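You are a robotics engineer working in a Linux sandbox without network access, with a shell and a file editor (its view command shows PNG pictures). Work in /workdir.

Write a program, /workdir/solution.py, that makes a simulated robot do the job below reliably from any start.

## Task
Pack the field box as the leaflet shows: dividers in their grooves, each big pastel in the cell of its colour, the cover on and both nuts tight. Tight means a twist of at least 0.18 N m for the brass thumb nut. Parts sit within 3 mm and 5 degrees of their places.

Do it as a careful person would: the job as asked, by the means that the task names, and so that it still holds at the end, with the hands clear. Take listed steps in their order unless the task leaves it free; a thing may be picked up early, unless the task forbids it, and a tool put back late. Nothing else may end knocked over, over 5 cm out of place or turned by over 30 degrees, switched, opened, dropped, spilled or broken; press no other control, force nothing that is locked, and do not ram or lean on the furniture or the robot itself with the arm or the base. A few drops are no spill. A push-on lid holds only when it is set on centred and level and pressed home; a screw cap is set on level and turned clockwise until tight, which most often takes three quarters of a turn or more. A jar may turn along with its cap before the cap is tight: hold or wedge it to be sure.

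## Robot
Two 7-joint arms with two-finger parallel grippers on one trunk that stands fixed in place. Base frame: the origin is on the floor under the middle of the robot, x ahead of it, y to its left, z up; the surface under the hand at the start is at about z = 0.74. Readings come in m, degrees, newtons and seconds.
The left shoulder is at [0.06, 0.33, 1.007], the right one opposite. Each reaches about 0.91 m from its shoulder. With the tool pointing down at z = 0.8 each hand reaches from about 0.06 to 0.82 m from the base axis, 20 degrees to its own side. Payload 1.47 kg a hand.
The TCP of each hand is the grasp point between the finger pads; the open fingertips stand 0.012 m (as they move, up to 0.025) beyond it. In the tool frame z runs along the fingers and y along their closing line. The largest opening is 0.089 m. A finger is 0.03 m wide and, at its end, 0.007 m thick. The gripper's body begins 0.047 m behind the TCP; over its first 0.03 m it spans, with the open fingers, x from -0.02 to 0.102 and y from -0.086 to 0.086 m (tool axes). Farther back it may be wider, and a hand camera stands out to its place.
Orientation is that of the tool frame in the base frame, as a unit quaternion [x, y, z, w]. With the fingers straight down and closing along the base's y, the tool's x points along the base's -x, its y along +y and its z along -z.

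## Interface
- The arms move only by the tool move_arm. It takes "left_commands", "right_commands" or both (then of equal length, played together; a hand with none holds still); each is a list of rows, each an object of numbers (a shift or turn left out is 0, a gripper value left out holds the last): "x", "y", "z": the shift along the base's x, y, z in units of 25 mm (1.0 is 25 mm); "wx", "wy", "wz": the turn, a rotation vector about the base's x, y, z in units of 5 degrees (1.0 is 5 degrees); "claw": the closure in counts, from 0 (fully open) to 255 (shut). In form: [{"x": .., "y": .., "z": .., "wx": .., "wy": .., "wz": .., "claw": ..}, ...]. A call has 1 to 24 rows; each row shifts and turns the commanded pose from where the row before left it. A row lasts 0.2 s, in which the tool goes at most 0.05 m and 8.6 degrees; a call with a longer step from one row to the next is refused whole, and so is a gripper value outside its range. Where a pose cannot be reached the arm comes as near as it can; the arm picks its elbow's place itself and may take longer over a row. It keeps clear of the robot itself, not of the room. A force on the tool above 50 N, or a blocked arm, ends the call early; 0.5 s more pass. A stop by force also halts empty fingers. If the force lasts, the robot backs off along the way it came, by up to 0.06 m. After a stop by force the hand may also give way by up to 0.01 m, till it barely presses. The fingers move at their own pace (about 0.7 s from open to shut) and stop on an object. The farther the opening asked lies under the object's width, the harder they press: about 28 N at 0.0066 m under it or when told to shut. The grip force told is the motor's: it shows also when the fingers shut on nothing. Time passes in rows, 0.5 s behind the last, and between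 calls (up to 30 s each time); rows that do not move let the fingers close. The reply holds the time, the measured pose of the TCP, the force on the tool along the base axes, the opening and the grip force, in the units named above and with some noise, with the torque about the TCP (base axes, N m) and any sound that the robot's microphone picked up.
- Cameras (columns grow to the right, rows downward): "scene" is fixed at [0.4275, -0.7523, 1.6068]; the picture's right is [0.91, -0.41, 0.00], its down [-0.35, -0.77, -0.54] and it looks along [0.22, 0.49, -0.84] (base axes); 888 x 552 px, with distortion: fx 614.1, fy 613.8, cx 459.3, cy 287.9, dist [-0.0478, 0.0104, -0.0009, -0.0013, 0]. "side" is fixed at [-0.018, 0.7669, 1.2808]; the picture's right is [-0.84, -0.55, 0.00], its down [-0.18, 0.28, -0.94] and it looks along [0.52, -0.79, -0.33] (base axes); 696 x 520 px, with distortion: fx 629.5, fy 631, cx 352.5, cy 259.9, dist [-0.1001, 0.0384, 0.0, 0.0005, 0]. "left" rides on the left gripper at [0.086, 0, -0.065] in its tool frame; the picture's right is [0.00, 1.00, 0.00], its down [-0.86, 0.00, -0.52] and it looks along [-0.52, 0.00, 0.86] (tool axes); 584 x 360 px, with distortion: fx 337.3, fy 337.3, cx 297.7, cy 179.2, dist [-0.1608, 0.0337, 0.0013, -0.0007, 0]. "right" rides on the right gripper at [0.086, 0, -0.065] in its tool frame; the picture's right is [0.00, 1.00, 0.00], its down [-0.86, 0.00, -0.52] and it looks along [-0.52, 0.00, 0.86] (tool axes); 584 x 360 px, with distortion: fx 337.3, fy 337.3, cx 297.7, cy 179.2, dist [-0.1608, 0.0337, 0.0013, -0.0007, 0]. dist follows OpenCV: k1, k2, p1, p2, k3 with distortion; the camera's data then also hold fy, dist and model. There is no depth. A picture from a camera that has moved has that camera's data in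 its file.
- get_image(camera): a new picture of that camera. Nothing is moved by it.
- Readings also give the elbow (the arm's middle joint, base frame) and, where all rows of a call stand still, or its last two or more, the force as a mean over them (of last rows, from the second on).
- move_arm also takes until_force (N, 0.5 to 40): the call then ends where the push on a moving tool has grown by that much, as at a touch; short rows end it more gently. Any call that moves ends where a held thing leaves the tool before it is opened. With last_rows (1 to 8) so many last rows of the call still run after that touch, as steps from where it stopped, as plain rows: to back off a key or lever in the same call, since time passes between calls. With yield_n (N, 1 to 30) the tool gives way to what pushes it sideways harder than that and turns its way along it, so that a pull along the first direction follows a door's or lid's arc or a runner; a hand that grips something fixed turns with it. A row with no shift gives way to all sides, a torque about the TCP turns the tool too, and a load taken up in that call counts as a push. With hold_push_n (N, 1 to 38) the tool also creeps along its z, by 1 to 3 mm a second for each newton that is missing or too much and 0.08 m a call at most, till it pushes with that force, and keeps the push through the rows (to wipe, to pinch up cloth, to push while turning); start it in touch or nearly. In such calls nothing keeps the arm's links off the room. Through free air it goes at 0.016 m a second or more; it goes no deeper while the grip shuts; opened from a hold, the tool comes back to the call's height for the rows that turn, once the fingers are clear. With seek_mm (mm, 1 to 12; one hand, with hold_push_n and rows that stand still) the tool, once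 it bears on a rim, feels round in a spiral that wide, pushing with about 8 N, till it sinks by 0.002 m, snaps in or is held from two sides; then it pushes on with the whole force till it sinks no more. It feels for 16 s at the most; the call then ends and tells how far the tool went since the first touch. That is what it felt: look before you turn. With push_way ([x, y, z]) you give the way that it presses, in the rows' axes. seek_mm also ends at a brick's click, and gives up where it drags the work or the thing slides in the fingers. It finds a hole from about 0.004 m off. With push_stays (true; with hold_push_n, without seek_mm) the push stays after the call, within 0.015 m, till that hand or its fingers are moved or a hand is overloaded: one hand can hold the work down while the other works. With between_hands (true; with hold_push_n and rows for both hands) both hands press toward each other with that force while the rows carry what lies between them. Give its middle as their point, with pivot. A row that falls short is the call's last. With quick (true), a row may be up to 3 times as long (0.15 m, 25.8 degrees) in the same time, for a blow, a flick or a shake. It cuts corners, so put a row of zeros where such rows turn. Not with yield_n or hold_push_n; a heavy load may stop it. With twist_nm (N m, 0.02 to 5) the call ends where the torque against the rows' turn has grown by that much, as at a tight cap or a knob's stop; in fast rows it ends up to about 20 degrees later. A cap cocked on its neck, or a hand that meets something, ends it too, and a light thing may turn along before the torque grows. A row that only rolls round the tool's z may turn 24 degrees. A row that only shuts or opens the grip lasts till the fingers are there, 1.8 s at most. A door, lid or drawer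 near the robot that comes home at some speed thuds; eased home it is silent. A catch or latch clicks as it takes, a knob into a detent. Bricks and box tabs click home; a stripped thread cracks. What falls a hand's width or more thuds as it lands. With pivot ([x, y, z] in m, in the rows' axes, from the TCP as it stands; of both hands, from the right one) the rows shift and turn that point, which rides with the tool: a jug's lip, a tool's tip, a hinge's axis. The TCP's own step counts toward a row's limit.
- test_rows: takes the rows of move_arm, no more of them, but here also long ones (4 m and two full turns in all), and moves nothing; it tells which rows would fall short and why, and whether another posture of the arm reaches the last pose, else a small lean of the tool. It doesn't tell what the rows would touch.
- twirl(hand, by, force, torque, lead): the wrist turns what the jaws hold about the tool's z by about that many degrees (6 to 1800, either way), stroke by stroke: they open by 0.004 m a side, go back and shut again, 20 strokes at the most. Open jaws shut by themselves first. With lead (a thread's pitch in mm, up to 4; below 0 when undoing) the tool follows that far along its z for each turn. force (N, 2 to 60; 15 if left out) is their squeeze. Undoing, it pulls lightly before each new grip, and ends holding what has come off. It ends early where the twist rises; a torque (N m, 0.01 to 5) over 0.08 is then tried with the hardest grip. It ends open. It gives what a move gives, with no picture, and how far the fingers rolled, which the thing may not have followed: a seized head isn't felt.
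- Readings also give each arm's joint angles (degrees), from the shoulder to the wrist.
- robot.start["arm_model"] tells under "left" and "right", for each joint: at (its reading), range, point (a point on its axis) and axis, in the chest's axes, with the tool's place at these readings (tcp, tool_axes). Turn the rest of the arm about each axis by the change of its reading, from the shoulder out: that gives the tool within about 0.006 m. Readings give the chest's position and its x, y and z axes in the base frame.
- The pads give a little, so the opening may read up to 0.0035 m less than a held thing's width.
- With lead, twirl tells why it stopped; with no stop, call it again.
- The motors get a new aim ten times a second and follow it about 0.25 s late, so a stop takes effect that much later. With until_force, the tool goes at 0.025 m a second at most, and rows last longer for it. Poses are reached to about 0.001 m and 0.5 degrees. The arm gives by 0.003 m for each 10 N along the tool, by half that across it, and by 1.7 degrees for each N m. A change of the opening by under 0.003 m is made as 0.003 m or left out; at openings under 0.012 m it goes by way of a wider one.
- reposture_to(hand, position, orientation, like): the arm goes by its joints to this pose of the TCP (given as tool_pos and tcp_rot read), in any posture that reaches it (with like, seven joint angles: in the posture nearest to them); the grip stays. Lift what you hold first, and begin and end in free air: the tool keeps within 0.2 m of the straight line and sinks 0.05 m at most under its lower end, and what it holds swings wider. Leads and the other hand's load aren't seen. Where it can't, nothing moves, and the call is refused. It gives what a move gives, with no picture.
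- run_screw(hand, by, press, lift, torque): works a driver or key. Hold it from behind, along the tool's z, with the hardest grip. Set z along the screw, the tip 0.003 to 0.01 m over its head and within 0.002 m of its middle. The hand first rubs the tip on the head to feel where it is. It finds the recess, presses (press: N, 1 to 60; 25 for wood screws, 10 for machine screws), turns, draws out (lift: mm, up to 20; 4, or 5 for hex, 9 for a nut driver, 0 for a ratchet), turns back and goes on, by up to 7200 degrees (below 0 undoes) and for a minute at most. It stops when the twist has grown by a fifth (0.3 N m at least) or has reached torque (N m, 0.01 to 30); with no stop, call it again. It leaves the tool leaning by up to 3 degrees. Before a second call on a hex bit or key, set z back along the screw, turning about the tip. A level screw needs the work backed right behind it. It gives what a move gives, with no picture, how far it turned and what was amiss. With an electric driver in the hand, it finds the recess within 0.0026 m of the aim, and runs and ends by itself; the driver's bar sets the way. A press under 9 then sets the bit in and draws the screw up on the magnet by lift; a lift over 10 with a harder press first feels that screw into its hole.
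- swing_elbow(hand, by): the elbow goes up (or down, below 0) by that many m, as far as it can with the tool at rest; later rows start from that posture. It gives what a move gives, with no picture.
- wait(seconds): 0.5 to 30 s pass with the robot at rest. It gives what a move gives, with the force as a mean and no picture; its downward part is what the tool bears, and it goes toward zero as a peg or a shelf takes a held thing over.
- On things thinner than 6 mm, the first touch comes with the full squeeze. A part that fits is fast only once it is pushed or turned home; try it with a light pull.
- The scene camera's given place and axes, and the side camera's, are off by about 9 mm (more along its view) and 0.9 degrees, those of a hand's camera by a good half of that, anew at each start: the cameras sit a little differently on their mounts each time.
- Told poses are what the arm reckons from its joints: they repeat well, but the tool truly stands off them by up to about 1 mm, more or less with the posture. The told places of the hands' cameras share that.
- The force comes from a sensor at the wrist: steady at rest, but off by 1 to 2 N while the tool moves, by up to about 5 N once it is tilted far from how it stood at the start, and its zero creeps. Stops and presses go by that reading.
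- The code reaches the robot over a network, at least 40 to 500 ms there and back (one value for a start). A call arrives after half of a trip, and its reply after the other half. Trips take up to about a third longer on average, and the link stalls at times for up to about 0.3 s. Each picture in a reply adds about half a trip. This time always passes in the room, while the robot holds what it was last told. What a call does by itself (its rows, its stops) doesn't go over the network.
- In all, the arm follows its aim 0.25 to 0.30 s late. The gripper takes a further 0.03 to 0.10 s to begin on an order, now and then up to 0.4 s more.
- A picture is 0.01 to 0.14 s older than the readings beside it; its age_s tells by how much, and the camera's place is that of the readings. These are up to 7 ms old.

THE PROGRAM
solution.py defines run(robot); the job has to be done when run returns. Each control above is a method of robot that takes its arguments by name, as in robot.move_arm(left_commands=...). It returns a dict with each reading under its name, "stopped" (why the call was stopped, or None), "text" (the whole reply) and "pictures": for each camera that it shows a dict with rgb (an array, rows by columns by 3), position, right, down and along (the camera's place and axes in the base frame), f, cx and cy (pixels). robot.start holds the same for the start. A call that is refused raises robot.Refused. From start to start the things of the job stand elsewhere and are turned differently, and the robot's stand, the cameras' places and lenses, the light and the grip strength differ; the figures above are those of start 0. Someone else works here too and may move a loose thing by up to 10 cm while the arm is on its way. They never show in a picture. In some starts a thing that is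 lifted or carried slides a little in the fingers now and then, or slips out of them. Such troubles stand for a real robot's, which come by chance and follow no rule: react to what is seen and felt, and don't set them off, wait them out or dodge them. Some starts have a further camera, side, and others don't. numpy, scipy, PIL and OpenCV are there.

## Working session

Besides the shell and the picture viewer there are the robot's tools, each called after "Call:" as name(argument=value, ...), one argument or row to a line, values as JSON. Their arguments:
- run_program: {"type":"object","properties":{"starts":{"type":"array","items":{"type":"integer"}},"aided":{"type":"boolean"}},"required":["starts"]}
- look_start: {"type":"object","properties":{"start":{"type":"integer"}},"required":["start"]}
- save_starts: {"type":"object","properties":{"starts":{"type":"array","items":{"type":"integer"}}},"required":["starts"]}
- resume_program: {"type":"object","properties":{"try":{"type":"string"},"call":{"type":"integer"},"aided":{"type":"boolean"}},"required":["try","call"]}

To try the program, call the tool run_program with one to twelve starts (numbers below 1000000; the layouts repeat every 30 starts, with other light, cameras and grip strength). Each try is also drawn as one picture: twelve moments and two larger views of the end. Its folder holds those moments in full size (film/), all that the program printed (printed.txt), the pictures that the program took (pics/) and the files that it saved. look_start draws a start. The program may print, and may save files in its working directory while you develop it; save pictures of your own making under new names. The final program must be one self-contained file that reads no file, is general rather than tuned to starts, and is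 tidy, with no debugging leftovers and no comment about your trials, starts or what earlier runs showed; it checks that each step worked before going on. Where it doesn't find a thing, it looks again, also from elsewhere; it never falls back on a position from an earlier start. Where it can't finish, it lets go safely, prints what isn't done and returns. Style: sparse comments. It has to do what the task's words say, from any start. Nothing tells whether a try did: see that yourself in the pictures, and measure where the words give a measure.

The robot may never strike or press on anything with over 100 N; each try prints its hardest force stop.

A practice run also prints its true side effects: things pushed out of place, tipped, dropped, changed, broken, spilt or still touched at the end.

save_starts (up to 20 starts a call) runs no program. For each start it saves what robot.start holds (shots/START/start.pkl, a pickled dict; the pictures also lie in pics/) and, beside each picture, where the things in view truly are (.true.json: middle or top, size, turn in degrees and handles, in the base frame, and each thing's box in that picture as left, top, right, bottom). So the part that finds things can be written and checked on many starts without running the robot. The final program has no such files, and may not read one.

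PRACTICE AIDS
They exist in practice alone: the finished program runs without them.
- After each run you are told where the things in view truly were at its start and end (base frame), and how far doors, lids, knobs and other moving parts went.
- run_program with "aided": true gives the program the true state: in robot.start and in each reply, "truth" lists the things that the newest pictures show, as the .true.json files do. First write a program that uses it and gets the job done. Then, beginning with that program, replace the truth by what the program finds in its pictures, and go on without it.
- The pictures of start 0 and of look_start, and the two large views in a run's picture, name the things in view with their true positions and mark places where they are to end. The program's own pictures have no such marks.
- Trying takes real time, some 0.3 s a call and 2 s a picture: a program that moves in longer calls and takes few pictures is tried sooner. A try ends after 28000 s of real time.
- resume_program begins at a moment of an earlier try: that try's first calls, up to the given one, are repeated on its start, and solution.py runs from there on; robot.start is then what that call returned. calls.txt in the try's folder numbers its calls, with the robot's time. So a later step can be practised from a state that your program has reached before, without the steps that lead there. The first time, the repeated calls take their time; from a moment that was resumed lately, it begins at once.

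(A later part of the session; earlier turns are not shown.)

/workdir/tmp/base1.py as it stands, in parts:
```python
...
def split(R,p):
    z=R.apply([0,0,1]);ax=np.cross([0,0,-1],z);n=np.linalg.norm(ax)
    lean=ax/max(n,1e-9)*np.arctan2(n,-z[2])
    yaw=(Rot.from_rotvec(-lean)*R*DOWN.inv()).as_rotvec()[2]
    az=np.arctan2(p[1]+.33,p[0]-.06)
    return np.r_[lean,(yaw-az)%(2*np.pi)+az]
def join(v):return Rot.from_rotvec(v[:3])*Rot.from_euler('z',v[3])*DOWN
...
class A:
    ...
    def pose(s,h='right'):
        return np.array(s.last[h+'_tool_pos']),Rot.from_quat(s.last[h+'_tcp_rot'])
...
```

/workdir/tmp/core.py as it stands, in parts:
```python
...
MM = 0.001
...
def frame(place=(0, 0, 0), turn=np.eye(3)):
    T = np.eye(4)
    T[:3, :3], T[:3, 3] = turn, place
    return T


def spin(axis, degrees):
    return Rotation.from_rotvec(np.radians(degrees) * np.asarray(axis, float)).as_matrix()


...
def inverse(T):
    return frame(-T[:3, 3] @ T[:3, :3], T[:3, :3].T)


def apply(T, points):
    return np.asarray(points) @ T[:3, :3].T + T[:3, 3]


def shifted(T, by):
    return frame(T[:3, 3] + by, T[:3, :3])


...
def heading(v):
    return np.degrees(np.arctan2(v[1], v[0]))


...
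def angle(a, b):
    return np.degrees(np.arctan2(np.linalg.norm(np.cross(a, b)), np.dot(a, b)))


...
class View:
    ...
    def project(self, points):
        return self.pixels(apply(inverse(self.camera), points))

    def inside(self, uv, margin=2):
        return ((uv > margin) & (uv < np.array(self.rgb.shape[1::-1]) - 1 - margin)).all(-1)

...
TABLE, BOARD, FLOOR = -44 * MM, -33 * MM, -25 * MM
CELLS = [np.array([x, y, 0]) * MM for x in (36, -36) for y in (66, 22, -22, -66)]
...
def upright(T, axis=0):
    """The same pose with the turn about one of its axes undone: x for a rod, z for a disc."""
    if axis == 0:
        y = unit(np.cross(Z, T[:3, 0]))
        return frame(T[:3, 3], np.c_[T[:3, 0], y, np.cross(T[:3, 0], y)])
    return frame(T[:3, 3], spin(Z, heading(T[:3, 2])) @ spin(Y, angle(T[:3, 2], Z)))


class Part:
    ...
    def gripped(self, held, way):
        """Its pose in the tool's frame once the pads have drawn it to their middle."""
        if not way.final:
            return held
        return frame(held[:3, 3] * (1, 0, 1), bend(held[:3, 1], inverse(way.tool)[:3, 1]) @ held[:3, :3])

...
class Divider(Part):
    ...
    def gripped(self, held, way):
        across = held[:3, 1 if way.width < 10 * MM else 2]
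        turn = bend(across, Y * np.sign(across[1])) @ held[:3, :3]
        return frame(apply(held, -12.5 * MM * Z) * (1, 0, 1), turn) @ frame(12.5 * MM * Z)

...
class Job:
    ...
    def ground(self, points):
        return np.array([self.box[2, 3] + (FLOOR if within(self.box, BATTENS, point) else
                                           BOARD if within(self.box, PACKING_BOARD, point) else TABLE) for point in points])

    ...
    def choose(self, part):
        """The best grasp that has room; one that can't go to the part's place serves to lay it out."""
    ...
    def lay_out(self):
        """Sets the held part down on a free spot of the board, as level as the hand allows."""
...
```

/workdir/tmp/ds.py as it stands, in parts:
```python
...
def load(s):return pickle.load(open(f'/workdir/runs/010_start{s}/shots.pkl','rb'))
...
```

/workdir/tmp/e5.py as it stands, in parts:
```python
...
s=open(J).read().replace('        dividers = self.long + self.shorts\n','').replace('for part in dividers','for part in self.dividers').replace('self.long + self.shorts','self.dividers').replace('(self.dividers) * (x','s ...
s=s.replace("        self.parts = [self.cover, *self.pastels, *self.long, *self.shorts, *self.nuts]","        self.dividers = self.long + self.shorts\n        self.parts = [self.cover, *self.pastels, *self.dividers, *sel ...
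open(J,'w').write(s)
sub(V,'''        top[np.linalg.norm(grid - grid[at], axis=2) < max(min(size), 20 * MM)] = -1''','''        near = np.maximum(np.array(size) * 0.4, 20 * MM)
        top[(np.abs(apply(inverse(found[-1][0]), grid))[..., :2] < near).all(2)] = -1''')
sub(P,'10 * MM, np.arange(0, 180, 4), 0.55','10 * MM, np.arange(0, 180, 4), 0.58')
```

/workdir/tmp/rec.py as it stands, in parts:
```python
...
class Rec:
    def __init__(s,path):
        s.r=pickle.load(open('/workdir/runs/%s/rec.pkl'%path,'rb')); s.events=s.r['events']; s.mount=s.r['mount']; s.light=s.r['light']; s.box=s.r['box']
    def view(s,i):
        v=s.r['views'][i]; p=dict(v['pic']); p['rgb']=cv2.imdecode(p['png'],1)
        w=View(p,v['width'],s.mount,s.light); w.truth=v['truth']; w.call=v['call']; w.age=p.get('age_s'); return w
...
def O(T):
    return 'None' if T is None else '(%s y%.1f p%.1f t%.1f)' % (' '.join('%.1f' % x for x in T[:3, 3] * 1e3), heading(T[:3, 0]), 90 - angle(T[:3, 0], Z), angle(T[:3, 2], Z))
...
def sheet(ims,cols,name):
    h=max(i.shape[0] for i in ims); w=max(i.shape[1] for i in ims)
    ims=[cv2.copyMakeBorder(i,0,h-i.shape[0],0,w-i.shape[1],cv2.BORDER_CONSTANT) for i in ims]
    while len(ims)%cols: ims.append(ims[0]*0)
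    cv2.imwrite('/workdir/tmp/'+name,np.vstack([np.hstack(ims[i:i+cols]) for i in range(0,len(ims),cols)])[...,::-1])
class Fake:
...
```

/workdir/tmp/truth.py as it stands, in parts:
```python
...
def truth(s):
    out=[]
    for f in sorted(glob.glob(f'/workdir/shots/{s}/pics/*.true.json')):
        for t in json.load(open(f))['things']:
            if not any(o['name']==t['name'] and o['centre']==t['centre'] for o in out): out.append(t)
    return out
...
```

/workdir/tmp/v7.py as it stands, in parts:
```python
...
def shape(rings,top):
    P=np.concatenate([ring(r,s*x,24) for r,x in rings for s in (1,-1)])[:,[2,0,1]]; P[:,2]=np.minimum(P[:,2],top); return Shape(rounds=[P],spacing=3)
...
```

View /workdir/tmp/a.png

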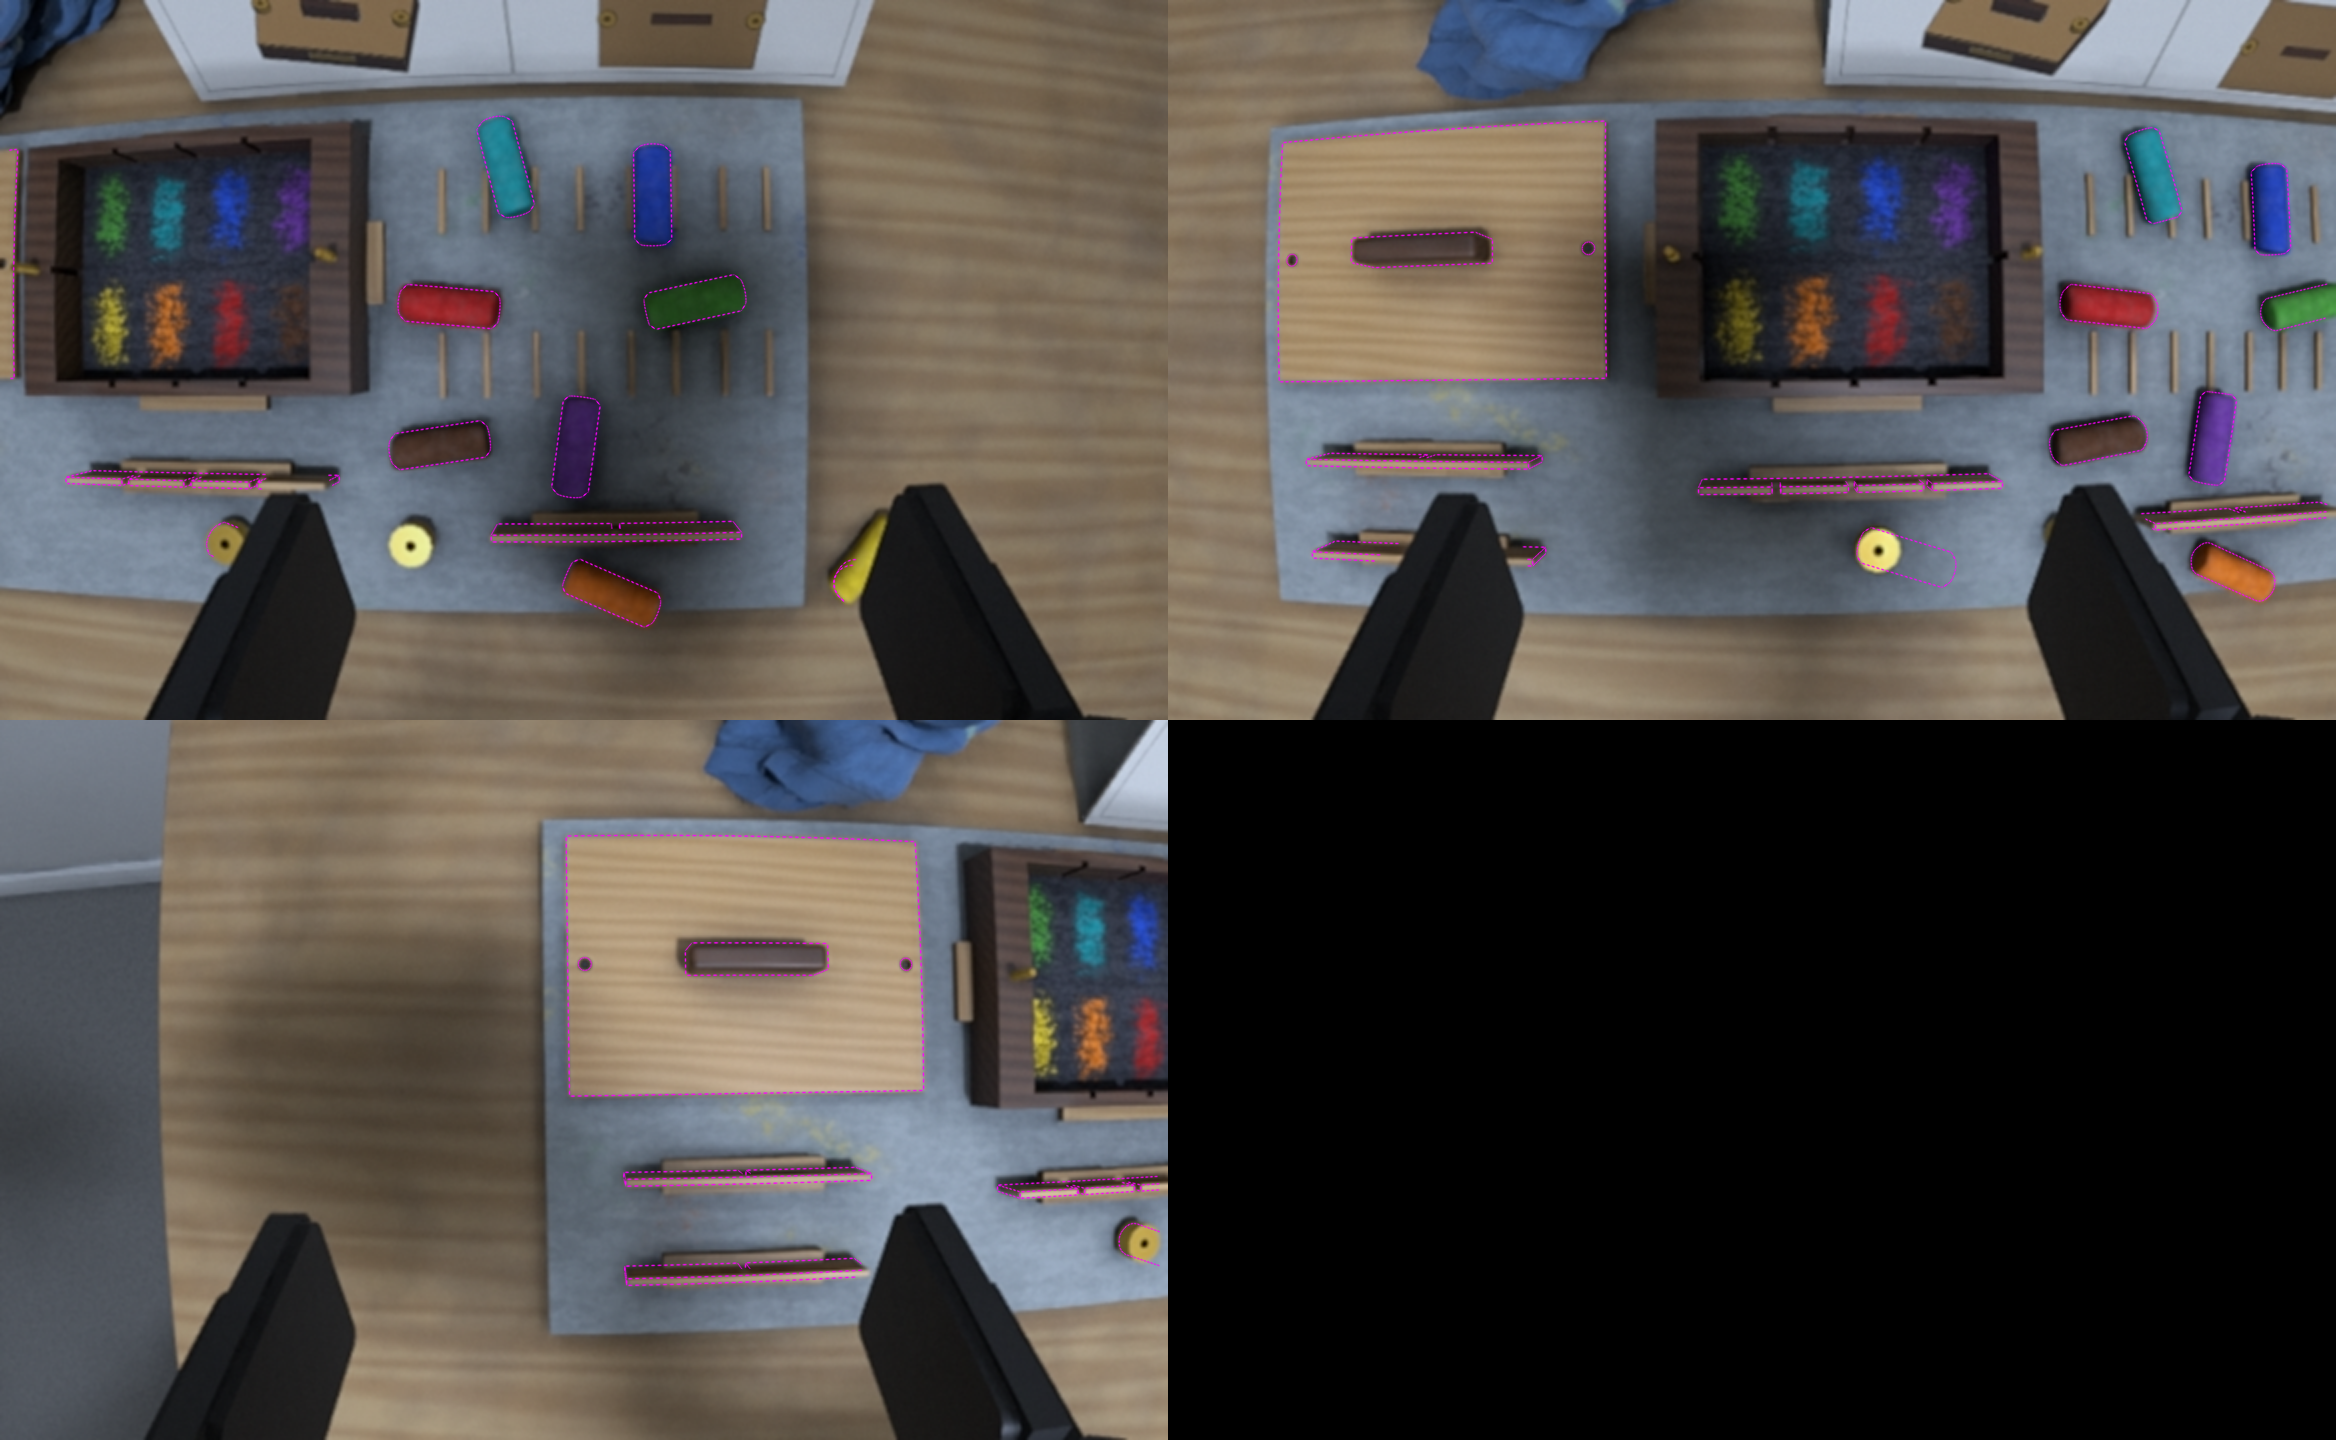

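```bash
cd /workdir; ls shots/16 shots/16/pics; python - <<'E'
import json,glob
for f in glob.glob('/workdir/shots/16/pics/*scene*.true.json'):
    d=json.load(open(f)); print(type(d)); 
    for t in (d['things'] if isinstance(d,dict) else d): print({k:v for k,v in t.items() if k!='box'})
E
cat tmp/truth.py; grep -l "it has moved" runs/*/log.txt; grep -c . runs/031_start4[68]/log.txt; grep -n "== cover" -A14 runs/031_start46/log.txt | head -40 | cut -c1-200
```

```text
shots/16:
pics
start.pkl

shots/16/pics:
000_left.json
000_left.png
000_left.true.json
000_right.json
000_right.png
000_right.true.json
000_scene.json
000_scene.png
000_scene.true.json
000_side.json
000_side.png
000_side.true.json
<class 'dict'>
{'name': 'long divider', 'centre': [0.598, -0.2, 0.763], 'size': [0.178, 0.004, 0.025], 'yaw': -90.0, 'tilt': 0, 'foot_top_z': [0.751, 0.776]}
{'name': 'short divider', 'centre': [0.613, 0.06, 0.763], 'size': [0.146, 0.004, 0.025], 'yaw': -90.0, 'tilt': 0, 'foot_top_z': [0.751, 0.776]}
{'name': 'short divider', 'centre': [0.555, 0.06, 0.763], 'size': [0.146, 0.004, 0.025], 'yaw': -90.0, 'tilt': 0, 'foot_top_z': [0.751, 0.776]}
{'name': 'short divider', 'centre': [0.568, -0.46, 0.763], 'size': [0.146, 0.004, 0.025], 'yaw': -90.0, 'tilt': 0, 'foot_top_z': [0.751, 0.776]}
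{'name': 'big yellow pastel', 'centre': [0.668, -0.484, 0.761], 'size': [0.06, 0.023, 0.02], 'yaw': 0.0, 'tilt': 0, 'foot_top_z': [0.751, 0.771]}
{'name': 'big orange pastel', 'centre': [0.722, -0.623, 0.75], 'size': [0.06, 0.023, 0.02], 'yaw': 179.0, 'tilt': 175, 'foot_top_z': [0.739, 0.761]}
{'name': 'big red pastel', 'centre': [0.668, -0.37, 0.761], 'size': [0.06, 0.022, 0.02], 'yaw': 0.0, 'tilt': 0, 'foot_top_z': [0.751, 0.771]}
{'name': 'big brown pastel', 'centre': [0.768, -0.427, 0.761], 'size': [0.059, 0.023, 0.02], 'yaw': 0.0, 'tilt': 0, 'foot_top_z': [0.751, 0.771]}
{'name': 'big green pastel', 'centre': [0.743, -0.54, 0.761], 'size': [0.06, 0.023, 0.02], 'yaw': 178.0, 'tilt': 0, 'foot_top_z': [0.751, 0.771]}
{'name': 'big teal pastel', 'centre': [0.605, -0.399, 0.761], 'size': [0.059, 0.022, 0.02], 'yaw': -94.0, 'tilt': 0, 'foot_top_z': [0.751, 0.771]}
{'name': 'big blue pastel', 'centre': [0.605, -0.599, 0.751], 'size': [0.06, 0.023, 0.02], 'yaw': 12.0, 'tilt': 71, 'foot_top_z': [0.737, 0.765]}
{'name': 'big purple pastel', 'centre': [0.668, -0.427, 0.761], 'size': [0.059, 0.022, 0.02], 'yaw': 0.0, 'tilt': 0, 'foot_top_z': [0.751, 0.771]}
{'name': 'field box cover', 'centre': [0.735, 0.143, 0.767], 'size': [0.22, 0.158, 0.032], 'yaw': -99.0, 'tilt': 0, 'foot_top_z': [0.751, 0.783]}
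{'name': 'brass thumb nut', 'centre': [0.503, -0.084, 0.751], 'size': [0.026, 0.026, 0.015], 'yaw': -31.0, 'tilt': 47, 'foot_top_z': [0.734, 0.769]}
{'name': 'brass thumb nut', 'centre': [0.502, -0.14, 0.75], 'size': [0.026, 0.026, 0.015], 'yaw': -179.0, 'tilt': 24, 'foot_top_z': [0.738, 0.762]}
{'name': 'packing board', 'centre': [0.673, -0.2, 0.749], 'size': [0.76, 0.32, 0.019], 'yaw': -90.0, 'tilt': 0, 'foot_top_z': [0.74, 0.759]}
import json,glob,pickle,numpy as np
def truth(s):
    out=[]
    for f in sorted(glob.glob(f'/workdir/shots/{s}/pics/*.true.json')):
        for t in json.load(open(f))['things']:
            if not any(o['name']==t['name'] and o['centre']==t['centre'] for o in out): out.append(t)
    return out
if __name__=='__main__':
  for s in range(30):
    T=truth(s)
    d=pickle.load(open(f'shots/{s}/start.pkl','rb'))
    b=[t for t in T if t['name']=='long divider'][0]
    a=np.radians(b['yaw']+90);R=np.array([[np.cos(a),np.sin(a)],[-np.sin(a),np.cos(a)]])
    def rel(t):
        p=R@(np.array(t['centre'][:2])-b['centre'][:2]);return '(%d,%d,%d|%d,%d)'%(round(p[0]*1e3)-75,round(p[1]*1e3),round((t['centre'][2]-b['centre'][2])*1e3),t['yaw']-b['yaw']-90,t['tilt'])
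    print(s,b['centre'],b['yaw'],len(d['pictures']),np.round(d['pictures']['scene']['position'],2),len(T), np.round(d['left_tool_pos'],2),np.round(d['right_tool_pos'],2))
    print('   ',' '.join(t['name'].replace('big ','').replace('brass thumb ','').replace('field box ','')[:3]+rel(t) for t in sorted(T,key=lambda t:t['name']) if t is not b).replace('|0,0','').replace('|-90,0',''))
runs/011_start23/log.txt
runs/019_start1/log.txt
runs/020_start3/log.txt
runs/023_start0/log.txt
runs/023_start10/log.txt
runs/023_start19/log.txt
runs/031_start46/log.txt:302
runs/031_start48/log.txt:212
202:== cover call 523 t=870 real=1120
203-  located cover (735.1 142.9 755.9 y171.2 p0.1 t0.2)  ERR(0.1 -0.1 -0.6 y0.2 tilt0)
204-  chose 2.40 [729.9 143.7 776.0|-6.9 -45.4 -8.8] rel [-5.3 0.0 20.1|0.0 -46.0 0.0] (0.08, 0.089, False, 0.0) [ 41  64   0  48 -18  37  63]
205-    533 r grip 0.0 -> 80.0 F [-0.9, 0.8, 2.7] z 778.8
206-    534 r move [729.5 144.1 788.6|-7.3 -45.6 -9.1] e [ 0.3 -0.7 -4.2] [0.  0.3 0. ] F [0.4, 0.4, -2.9] w 80.0  [ 48  76 -16  41 -33  40  78]
207-  !! lay_out: there is no free spot to set it down
208-    539 r feel [728.8 144.7 778.9|-7.3 -46.0 -9.1] e [-0.4 -0.1  2.1] [-0.  -0.1  0. ] F [1.3, 1.1, -1.0] w 80.0 TOUCH 
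209-    540 r grip 89.0 -> 88.8 F [0.5, 0.5, -1.2] z 778.9
210:== cover call 542 t=905 real=1161
211-   sight cover strayed 2 views to 106 r 0.03 (735.0 143.7 756.1 y171.2 p0.0 t0.2)  ERR(0.1 -0.3 -0.4 y0.2 tilt0) cpu 5
212-  located cover (735.0 143.7 756.1 y171.2 p0.0 t0.2)  ERR(0.1 -0.3 -0.4 y0.2 tilt0)
213-  chose 2.40 [729.9 144.5 776.2|-6.9 -45.4 -8.9] rel [-5.3 0.0 20.1|0.0 -46.0 0.0] (0.08, 0.089, False, 0.0) [ 41  63  -1  48 -17  37  62]
214-    552 r grip 0.0 -> 80.0 F [1.4, 2.3, 1.0] z 778.9
215-    553 r move [730.0 144.6 790.2|-6.7 -45.4 -8.6] e [ 0.1  0.  -2.7] [ 0.   0.1 -0. ] F [0.3, 0.5, -3.2] w 80.0  [ 48  76 -19  41 -29  39  76]
216-  !! lay_out: there is no free spot to set it down
217-    558 r feel [729.7 144.5 779.0|-6.7 -45.5 -8.6] e [-0.2 -0.1  2.1] [ 0.  0. -0.] F [0.9, -0.2, -0.2] w 80.0 TOUCH 
218-    559 r grip 89.0 -> 88.8 F [0.7, 0.4, -1.2] z 778.9
219:== cover call 561 t=944 real=1206
220-   sight cover strayed 2 views to 109 r 0.03 (734.7 143.5 756.1 y171.3 p0.1 t0.1)  ERR(-0.3 -0.5 -0.4 y0.3 tilt0) cpu 5
221-  located cover (734.7 143.5 756.1 y171.3 p0.1 t0.1)  ERR(-0.3 -0.5 -0.4 y0.3 tilt0)
222-  chose 2.40 [729.5 144.3 776.2|-6.9 -45.4 -8.8] rel [-5.3 0.0 20.1|0.0 -46.0 0.0] (0.08, 0.089, False, 0.0) [ 43  64  -4  48 -14  36  61]
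223-    571 r grip 0.0 -> 80.0 F [0.4, 0.9, 1.5] z 778.8
224-    572 r move [729.8 143.7 789.7|-6.9 -45.2 -8.7] e [ 0.3 -0.9 -3.1] [0.1 0.1 0.2] F [0.0, 0.8, -2.8] w 80.0  [ 49  76 -21  41 -26  39  75]
225-  !! lay_out: there is no free spot to set it down
226-    577 r feel [729.3 144.9 778.9|-7.0 -45.4 -8.7] e [-0.2  0.3  2.1] [-0.1 -0.1  0.1] F [-0.4, 0.3, -0.5] w 80.0 TOUCH 
227-    578 r grip 89.0 -> 88.8 F [0.3, 1.2, -1.4] z 778.9
228:== cover call 580 t=982 real=1251
229-   sight cover strayed 2 views to 112 r 0.03 (734.3 143.8 756.0 y171.3 p0.0 t0.1)  ERR(0.3 -0.2 -0.5 y0.3 tilt0) cpu 5
230-  located cover (734.3 143.8 756.0 y171.3 p0.0 t0.1)  ERR(0.3 -0.2 -0.5 y0.3 tilt0)
231-  chose 2.40 [729.1 144.5 776.1|-6.9 -45.5 -8.7] rel [-5.3 0.0 20.1|0.0 -46.0 0.0] (0.08, 0.089, False, 0.0) [ 43  64  -5  47 -11  37  60]
232-    590 r grip 0.0 -> 80.0 F [-1.3, 0.3, 2.0] z 778.7
233-  !! lay_out: there is no free spot to set it down
234-    596 r feel [728.5 145.4 778.9|-7.1 -45.6 -8.9] e [-0.6  0.1  2.2] [-0.  -0.1  0. ] F [0.5, 0.7, -1.3] w 80.0 TOUCH 
235-    597 r grip 89.0 -> 88.8 F [-0.2, 0.4, -1.3] z 778.9
236:== cover call 599 t=1020 real=1295
237-   sight cover strayed 2 views to 115 r 0.03 (734.7 144.3 756.1 y171.4 p-0.0 t0.1)  ERR(-0.3 -0.8 -0.4 y0.4 tilt0) cpu 5
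238-  located cover (734.7 144.3 756.1 y171.4 p-0.0 t0.1)  ERR(-0.3 -0.8 -0.4 y0.4 tilt0)
239-  chose 2.40 [729.5 145.0 776.1|-6.8 -45.5 -8.6] rel [-5.3 0.0 20.1|0.0 -46.0 0.0] (0.08, 0.089, False, 0.0) [45 64 -8 47 -9 37 59]
240-    609 r grip 0.0 -> 80.0 F [-2.3, -0.7, 2.3] z 778.8
241-    610 r move [729.7 144.9 790.0|-6.8 -45.5 -8.5] e [ 0.1 -0.8 -2.8] [0.  0.1 0. ] F [-0.1, 0.7, -3.1] w 80.0  [ 51  76 -26  42 -21  38  73]
```

```bash
cd /workdir/tmp; cat > w2.py <<'E'
from rec import *
import glob,re
from truth import truth
for d in sorted(glob.glob('/workdir/runs/0[123]*')):
    run=os.path.basename(d); s=int(run.split('start')[1])
    if not os.path.exists(d+'/rec.pkl'): continue
    try: r=pickle.load(open(d+'/rec.pkl','rb'))
    except Exception: continue
    if not isinstance(r,dict) or 'views' not in r or not r['views'] or r['views'][0]['call']>10: continue
    T0=truth(s%30); seen=set(); out=[]
    for i,v in enumerate(r['views']):
        for t in v.get('truth') or []:
            if 'yaw' not in t: continue
            c=[np.linalg.norm(np.subtract(t['centre'],u['centre'])) for u in T0 if u['name']==t['name']]
            if c and min(c)>.012 and t['name'] not in seen:
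                seen.add(t['name'])
                u=[u for u in T0 if u['name']==t['name']][int(np.argmin(c))]
                if min(c)<.11 and t['centre'][2]<.77 and np.linalg.norm(np.subtract(t['centre'],[x for x in T0 if x['name']=='long divider'][0]['centre'])[:2]-(.133,0))>.1: out.append('%s@%d d=%s yaw%d'%(t['name'][:12],v['call'],np.int32(np.subtract(t['centre'],u['centre'])*1e3),t['yaw']-u['yaw']))
    print(run,len(r['views']),out[:3])
E
python w2.py
```

```text
011_start0 86 []
011_start1 25 []
011_start10 57 []
011_start19 222 []
011_start23 71 []
011_start5 25 []
012_start1 45 []
012_start19 49 []
012_start2 45 []
012_start5 70 []
019_start1 88 []
019_start7 104 ['long divider@39 d=[13 -3 -2] yaw-18']
020_start3 123 ['field box co@511 d=[-7 29  0] yaw0', 'brass thumb @573 d=[ 39 -13   8] yaw-97']
020_start4 116 []
021_start11 39 []
021_start12 23 []
021_start13 39 []
021_start14 39 []
021_start15 23 ['short divide@102 d=[-12   4  -2] yaw0']
021_start16 41 ['short divide@66 d=[ 38 -97 -10] yaw-22']
021_start17 23 []
021_start18 37 []
021_start4 37 []
021_start6 39 ['short divide@111 d=[  1 -27  -2] yaw-9']
021_start8 23 []
021_start9 23 []
022_start2 39 []
022_start6 49 []
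022_start7 39 []
022_start8 51 []
023_start0 211 []
023_start10 251 []
023_start19 255 []
023_start5 219 []
027_start11 138 []
027_start12 154 ['big green pa@203 d=[-40 -54  -8] yaw-4', 'field box co@624 d=[-1 30  0] yaw0', 'brass thumb @680 d=[-12   9  -4] yaw72']
027_start13 137 []
027_start14 177 ['brass thumb @743 d=[92 27  0] yaw-244']
031_start45 124 ['big green pa@200 d=[49 68 11] yaw195']
031_start46 137 []
031_start47 128 []
031_start48 109 []
031_start49 125 ['brass thumb @592 d=[-70  -9   0] yaw-58']
031_start50 120 []
```

```bash
cd /workdir/tmp; cat > w3.py <<'E'
from rec import *
from truth import truth
import time
from multiprocessing import Pool
ORDER=['green','teal','blue','purple','yellow','orange','red','brown']
def build(s):
    th=truth(s); j=Job(Fake()); L=[t for t in th if t['name']=='long divider'][0]
    R=spin(Z,L['yaw']+90); j.box=frame(np.r_[L['centre'][:2],.784]+R@(.133,0,0),R)
    for p in j.pastels: p.target=frame(CELLS[ORDER.index(p.colour)]+(FLOOR+p.rise)*Z)
    j.pastels.sort(key=lambda p:ORDER.index(p.colour))
    used=[]
    for p in j.parts:
        c=[t for t in th if p.name in t['name'] and not any(t is u for u in used)]
        if not c: print(s,'no',p.name); continue
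        t=c[0]; used.append(t); c=np.array(t['centre'])
        if isinstance(p,Divider): p.pose=p.home=frame(c+.0125*Z,spin(Z,t['yaw']))
        elif isinstance(p,Pastel): p.pose=frame(np.r_[c[:2],j.ground([c])[0]+p.rise],spin(Z,t['yaw']))
        elif isinstance(p,Cover): p.pose=frame(c-.0105*Z,spin(Z,t['yaw']+90))
        else: p.pose=frame(c,spin(Z,t['yaw'])@spin(Y,t['tilt'])) if t['tilt']>3 else frame(c)
    def go(T,w=None): j.arm.T=T
    j.go=go; j.arm.feel=lambda T,*a:setattr(j.arm,'T',shifted(T,4*MM*Z)); j.arm.grip=lambda w:None; j.arm.move=lambda T,*a,**k:None
    j.arm.rise=lambda *a:None
    return j
def plan(j,p):
    log=[]
    for k in range(4):
        try: T,way=j.choose(p)
        except Trouble as e: return log+['NOROOM']
        log.append('%.1f%s'%(way.cost,'' if way.final else 'L'))
        if way.final: return log
        j.arm.T=shifted(T,14*MM*Z); j.load=p,way; j.held=p.gripped(inverse(T)@T@inverse(way.tool),way); j.arm.width=way.width
        try: j.lay_out()
        except Trouble: return log+['NOSPOT']
        if isinstance(p,Pastel): p.pose=upright(p.pose)
        if isinstance(p,Nut): p.pose=frame(p.pose[:3,3]) if angle(p.pose[:3,2],Z)<35 else upright(p.pose,2)
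    return log+['LOOP']
def one(s):
    j=build(s); out=[]
    for p in j.dividers+j.pastels+[j.cover]+j.nuts:
        if p.pose is None: continue
        at=O(p.pose); log=plan(j,p); j.load=None
        if len(log)>1 or not log[0][0].isdigit() or float(log[0])>1.5: out.append('%s%s %s'%(p.name[:6],at if not log[-1][0].isdigit() else '',log))
        p.pose=j.box@p.target; p.done=True
    return '%d box(%.2f %.2f) '%(s,*j.box[:2,3])+'; '.join(out)
if __name__=='__main__':
    with Pool(os.cpu_count()) as P_:
        for l in P_.imap(one,range(30)): print(l)
E
nproc; time OMP_NUM_THREADS=1 python w3.py
```

```text
2
0 box(0.73 -0.20) 
1 box(0.73 -0.20) 
2 box(0.73 -0.20) green  ['1.8L', '0.0']; orange ['8.0L', '0.2']; nut ['4.3L', '0.0']
3 box(0.73 -0.20) blue p ['5.8L', '0.0']; nut ['3.7L', '0.0']; nut(502.0 -352.0 750.0 y-60.0 p-24.0 t24.0) ['NOROOM']
4 box(0.73 -0.20) orange ['1.8L', '0.0']
5 box(0.73 -0.20) green  ['1.6L', '0.0']
6 box(0.73 -0.20) red pa ['2.1L', '0.0']
7 box(0.68 -0.25) 
8 box(0.73 -0.20) yellow ['2.2L', '0.0']
9 box(0.73 -0.20) yellow ['1.6L', '0.0']; nut(501.0 -201.0 752.0 y-88.0 p-90.0 t90.0) ['NOROOM']
10 box(0.68 -0.25) orange ['1.2L', '0.0']
11 box(0.73 -0.20) 
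12 box(0.68 -0.20) green  ['2.2L', '0.0']; blue p ['6.2L', '0.0']; nut(453.0 -317.0 751.0 y78.0 p-47.0 t47.0) ['NOROOM']
13 box(0.73 -0.20) orange ['6.2L', '0.0']
14 box(0.73 -0.20) green  ['6.2L', '0.0']; blue p ['2.5L', '0.0']; nut ['4.1L', '0.0']
15 box(0.73 -0.20) green  ['2.1L', '0.0']; orange ['1.8L', '0.0']
16 box(0.73 -0.20) blue p ['2.5L', '0.0']; cover(735.0 143.0 756.5 y-9.0 p0.0 t0.0) ['2.4L', 'NOSPOT']; nut ['3.7L', '0.0']; nut ['2.3L', '0.0']
17 box(0.68 -0.30) 
18 box(0.73 -0.25) orange(776.0 -645.0 749.5 y-4.0 p0.0 t0.0) ['NOROOM']
19 box(0.73 -0.20) 
20 box(0.73 -0.20) orange ['7.6L', '0.0']
21 box(0.73 -0.20) 
22 box(0.73 -0.20) nut(497.0 -188.0 752.0 y-80.0 p-90.0 t90.0) ['NOROOM']
23 box(0.68 -0.25) 
24 box(0.73 -0.20) 
25 box(0.68 -0.25) green  ['1.4L', '0.0']; blue p ['5.8L', '0.0']; yellow ['8.0L', '0.4']; orange ['3.0']
26 box(0.73 -0.20) yellow ['1.6L', '0.0']
27 box(0.73 -0.25) 
28 box(0.73 -0.20) orange(773.0 -590.0 749.5 y161.0 p0.0 t0.0) ['NOROOM']
29 box(0.73 -0.20) blue p(783.0 -595.0 749.5 y-173.0 p0.0 t0.0) ['NOROOM']
real	0m39.402s
user	1m16.335s
sys	0m0.074s
```

```bash
cd /workdir/tmp; cat > w4.py <<'E'
from w3 import *
def one(s):
    out=[]
    for k in (0,1):
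        j=build(s); p=j.nuts[k]; t=angle(p.pose[:3,2],Z); c=p.pose[:3,3].copy()
        if t<3: continue
        line='%d nut %s rel %s t%.0f yaw %.0f: '%(s,np.round(c,3),np.int32(apply(inverse(j.box),c)*1e3),t,heading(p.pose[:3,2]))
        for a in range(0,360,30):
            j=build(s); p=j.nuts[k]
            for q in j.dividers+j.pastels+[j.cover]: q.pose=j.box@q.target; q.done=True
            p.pose=frame(c,spin(Z,a)@spin(Y,t))
            pts=apply(p.pose,p.shape.points); pen=(j.ground(pts)-pts[:,2]).max()
            line+=' %d:%s%s'%(a,'*' if pen>.002 else '',','.join(plan(j,p)))
        out.append(line)
    return out
if __name__=='__main__':
    with Pool(2) as P_:
        for l in P_.imap(one,range(30)):
            for x in l: print(x)
E
time OMP_NUM_THREADS=1 python w4.py; grep -h -A3 "== nut" ../runs/020_start3/log.txt ../runs/027_start12/log.txt | grep "located\|chose" | cut -c1-160
```

```text
2 nut [ 0.501 -0.396  0.75 ] rel [-229 -196  -34] t23 yaw -18:  0:*1.0L,0.0 30:*4.5L,0.0 60:*NOROOM 90:*NOROOM 120:*NOROOM 150:3.0L,0.0 180:1.4L,0.0 210:3.0L,0.0 240:*NOROOM 270:*NOROOM 300:*NOROOM 330:*NOROOM
3 nut [ 0.502 -0.296  0.751] rel [-228  -95  -33] t46 yaw 26:  0:*1.3L,0.0 30:*3.7L,0.0 60:*NOROOM 90:*NOROOM 120:*NOROOM 150:3.5L,0.0 180:5.2L,0.0 210:4.5L,0.0 240:*NOROOM 270:*NOROOM 300:*NOROOM 330:*3.7L,0.0
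3 nut [ 0.502 -0.352  0.75 ] rel [-228 -151  -34] t24 yaw -60:  0:*1.0L,0.0 30:*NOROOM 60:*NOROOM 90:*NOROOM 120:*NOROOM 150:3.0L,0.0 180:2.4L,0.0 210:3.0L,0.0 240:*NOROOM 270:*NOROOM 300:*NOROOM 330:*NOROOM
9 nut [ 0.501 -0.201  0.752] rel [-229   -1  -32] t90 yaw -88:  0:3.3L,0.0 30:*15.3L,0.4L,0.0 60:*NOROOM 90:*NOROOM 120:NOROOM 150:8.7L,0.0 180:13.5L,0.6L,0.0 210:15.2L,0.6L,0.0 240:NOROOM 270:*NOROOM 300:*NOROOM 330:*15.3L,0.4L,0.0
12 nut [ 0.453 -0.317  0.751] rel [-228 -117  -33] t47 yaw 78:  0:*1.3L,0.0 30:*3.7L,0.0 60:*NOROOM 90:*NOROOM 120:*NOROOM 150:*3.6L,0.0 180:5.2L,0.0 210:*6.0L,0.0 240:*NOROOM 270:*NOROOM 300:*NOROOM 330:*3.7L,0.0
14 nut [ 0.504 -0.28   0.752] rel [-226  -80  -32] t53 yaw -36:  0:*2.4L,0.0 30:*4.1L,0.0 60:*4.1L,0.0 90:*4.1L,0.0 120:*4.1L,0.0 150:*3.6L,0.0 180:6.8L,0.0 210:*6.0L,0.0 240:*4.1L,0.0 270:*4.1L,0.0 300:*4.1L,0.0 330:*4.1L,0.0
16 nut [ 0.503 -0.084  0.751] rel [-227  116  -33] t47 yaw -31:  0:*1.3L,0.0 30:*3.7L,0.0 60:*NOROOM 90:*NOROOM 120:*NOROOM 150:*3.2L,0.0 180:3.7L,0.0 210:*4.5L,0.0 240:*NOROOM 270:*NOROOM 300:*NOROOM 330:*3.7L,0.0
16 nut [ 0.502 -0.14   0.75 ] rel [-228   60  -34] t24 yaw -179:  0:*1.0L,0.0 30:*NOROOM 60:*NOROOM 90:*NOROOM 120:*NOROOM 150:2.9L,0.0 180:2.3L,0.0 210:3.0L,0.0 240:*NOROOM 270:*NOROOM 300:*NOROOM 330:*NOROOM
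22 nut [ 0.497 -0.188  0.752] rel [-234   12  -32] t90 yaw -80:  0:3.3L,0.0 30:13.3L,0.3L,0.0 60:NOROOM 90:NOROOM 120:NOROOM 150:8.7L,0.0 180:12.5L,0.6L,0.0 210:15.2L,0.6L,0.0 240:NOROOM 270:NOROOM 300:NOROOM 330:2.6L,0.0
  located nut (501.2 -351.5 749.5 y-170.9 p-25.2 t25.2)  ERR(-0.8 0.5 -0.5 y-20.9 tilt25)
  chose 6.24 [498.3 -352.0 771.9|-2.6 16.6 9.1] rel [6.8 0.0 21.6|0.0 42.0 0.0] (0.025500000000000002, 0.031, False, 0.0) [  9  -4  -3 147   0  24  -2]
  located nut (540.9 -365.0 758.3 y-0.0 p-0.0 t0.0)  ERR(-0.1 -0.0 0.3 y-23.0 tilt0)
  chose 0.00 [540.9 -365.0 778.9|0.0 0.0 -0.0] rel [0.0 0.0 20.6|0.0 0.0 0.0] (0.025500000000000002, 0.038, True, 0.0) [ 14  23 -13 106  -8  50  96]
  located nut (501.9 -295.3 749.8 y176.1 p-40.7 t40.7)  ERR(-0.1 0.7 -1.2 y-28.9 tilt41)
  chose 4.70 [490.8 -294.6 769.6|-0.4 -5.7 -3.9] rel [4.4 0.0 22.2|0.0 35.0 0.0] (0.025500000000000002, 0.031, False, 0.0) [  6   0   7 141  -8  27  26]
  located nut (540.9 -289.0 758.0 y0.0 p-0.0 t0.0)  ERR(-0.1 -0.0 -0.0 y-22.0 tilt0)
  chose 0.00 [540.9 -289.0 778.6|-0.0 0.0 0.0] rel [0.0 0.0 20.6|0.0 0.0 0.0] (0.025500000000000002, 0.038, True, 0.0) [ -17    0   17  138   17   43 -103]
  located nut (452.6 -317.5 750.4 y-176.8 p-45.2 t45.2)  ERR(-0.4 -0.5 -0.6 y16.2 tilt46)
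  chose 5.24 [442.2 -318.1 770.5|0.2 -3.2 3.2] rel [6.8 0.0 21.6|0.0 42.0 0.0] (0.025500000000000002, 0.038, False, 0.0) [ -3 -11  16 154   3  24   5]
  located nut (441.1 -307.6 747.2 y0.0 p-0.0 t0.0)  ERR(0.1 0.4 0.2 y30.0 tilt0)
  located nut (496.1 -80.8 758.1 y0.0 p-0.0 t0.0)  ERR(0.1 0.2 0.1 y26.0 tilt0)
  chose 0.00 [496.1 -80.8 778.8|-0.0 0.0 30.0] rel [0.0 0.0 20.6|0.0 0.0 0.0] (0.025500000000000002, 0.038, True, 0.0) [  0   4  36 136  -1  27  -6]
real	0m31.221s
user	1m0.254s
sys	0m0.097s
```

```bash
cd /workdir/tmp; cat > w5.py <<'E'
from rec import *
ims=[]
for run in ('021_start9','010_start22'):
    try:
        R=Rec(run); V=[R.view(i) for i in range(3)]
    except Exception as e: print(run,e); continue
    for v in V:
        for t in v.truth:
            if 'nut' in t['name'] and t['tilt']>60:
                u=np.int32(v.project(np.array(t['centre']))); 
                if v.inside(u,20): ims.append(cv2.resize(v.rgb[u[1]-20:u[1]+20,u[0]-20:u[0]+20].astype(np.uint8),None,fx=8,fy=8,interpolation=cv2.INTER_CUBIC))
import json,glob
for s in (9,22):
    for f in glob.glob('/workdir/shots/%d/pics/*.true.json'%s):
        im=cv2.imread(f.replace('.true.json','.png'))[...,::-1]
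        for t in json.load(open(f))['things']:
            if 'nut' in t['name'] and t['tilt']>60:
                print(s,f,t); k=[k for k in t if 'box' in k][0]; b=t[k]; u=(b[0]+b[2])//2,(b[1]+b[3])//2
                c=im[max(u[1]-20,0):u[1]+20,max(u[0]-20,0):u[0]+20]
                ims.append(cv2.resize(c,None,fx=8,fy=8,interpolation=cv2.INTER_CUBIC))
sheet(ims,4,'a.png')
E
python w5.py
```

```text
010_start22 [Errno 2] No such file or directory: '/workdir/runs/010_start22/rec.pkl'
9 /workdir/shots/9/pics/000_side.true.json {'name': 'brass thumb nut', 'centre': [0.501, -0.201, 0.752], 'size': [0.026, 0.026, 0.015], 'yaw': -88.0, 'tilt': 90, 'foot_top_z': [0.735, 0.769], 'box': [385, 319, 395, 332]}
9 /workdir/shots/9/pics/000_scene.true.json {'name': 'brass thumb nut', 'centre': [0.501, -0.201, 0.752], 'size': [0.026, 0.026, 0.015], 'yaw': -88.0, 'tilt': 90, 'foot_top_z': [0.735, 0.769], 'box': [516, 288, 528, 303]}
9 /workdir/shots/9/pics/000_right.true.json {'name': 'brass thumb nut', 'centre': [0.501, -0.201, 0.752], 'size': [0.026, 0.026, 0.015], 'yaw': -88.0, 'tilt': 90, 'foot_top_z': [0.735, 0.769], 'box': [421, 158, 441, 174]}
9 /workdir/shots/9/pics/000_left.true.json {'name': 'brass thumb nut', 'centre': [0.501, -0.201, 0.752], 'size': [0.026, 0.026, 0.015], 'yaw': -88.0, 'tilt': 90, 'foot_top_z': [0.735, 0.769], 'box': [132, 88, 154, 105]}
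22 /workdir/shots/22/pics/000_side.true.json {'name': 'brass thumb nut', 'centre': [0.497, -0.188, 0.752], 'size': [0.026, 0.026, 0.015], 'yaw': -80.0, 'tilt': 90, 'foot_top_z': [0.735, 0.769], 'box': [415, 306, 426, 318]}
22 /workdir/shots/22/pics/000_scene.true.json {'name': 'brass thumb nut', 'centre': [0.497, -0.188, 0.752], 'size': [0.026, 0.026, 0.015], 'yaw': -80.0, 'tilt': 90, 'foot_top_z': [0.735, 0.769], 'box': [507, 329, 518, 348]}
22 /workdir/shots/22/pics/000_right.true.json {'name': 'brass thumb nut', 'centre': [0.497, -0.188, 0.752], 'size': [0.026, 0.026, 0.015], 'yaw': -80.0, 'tilt': 90, 'foot_top_z': [0.735, 0.769], 'box': [404, 134, 426, 153]}
22 /workdir/shots/22/pics/000_left.true.json {'name': 'brass thumb nut', 'centre': [0.497, -0.188, 0.752], 'size': [0.026, 0.026, 0.015], 'yaw': -80.0, 'tilt': 90, 'foot_top_z': [0.735, 0.769], 'box': [96, 105, 124, 127]}
```

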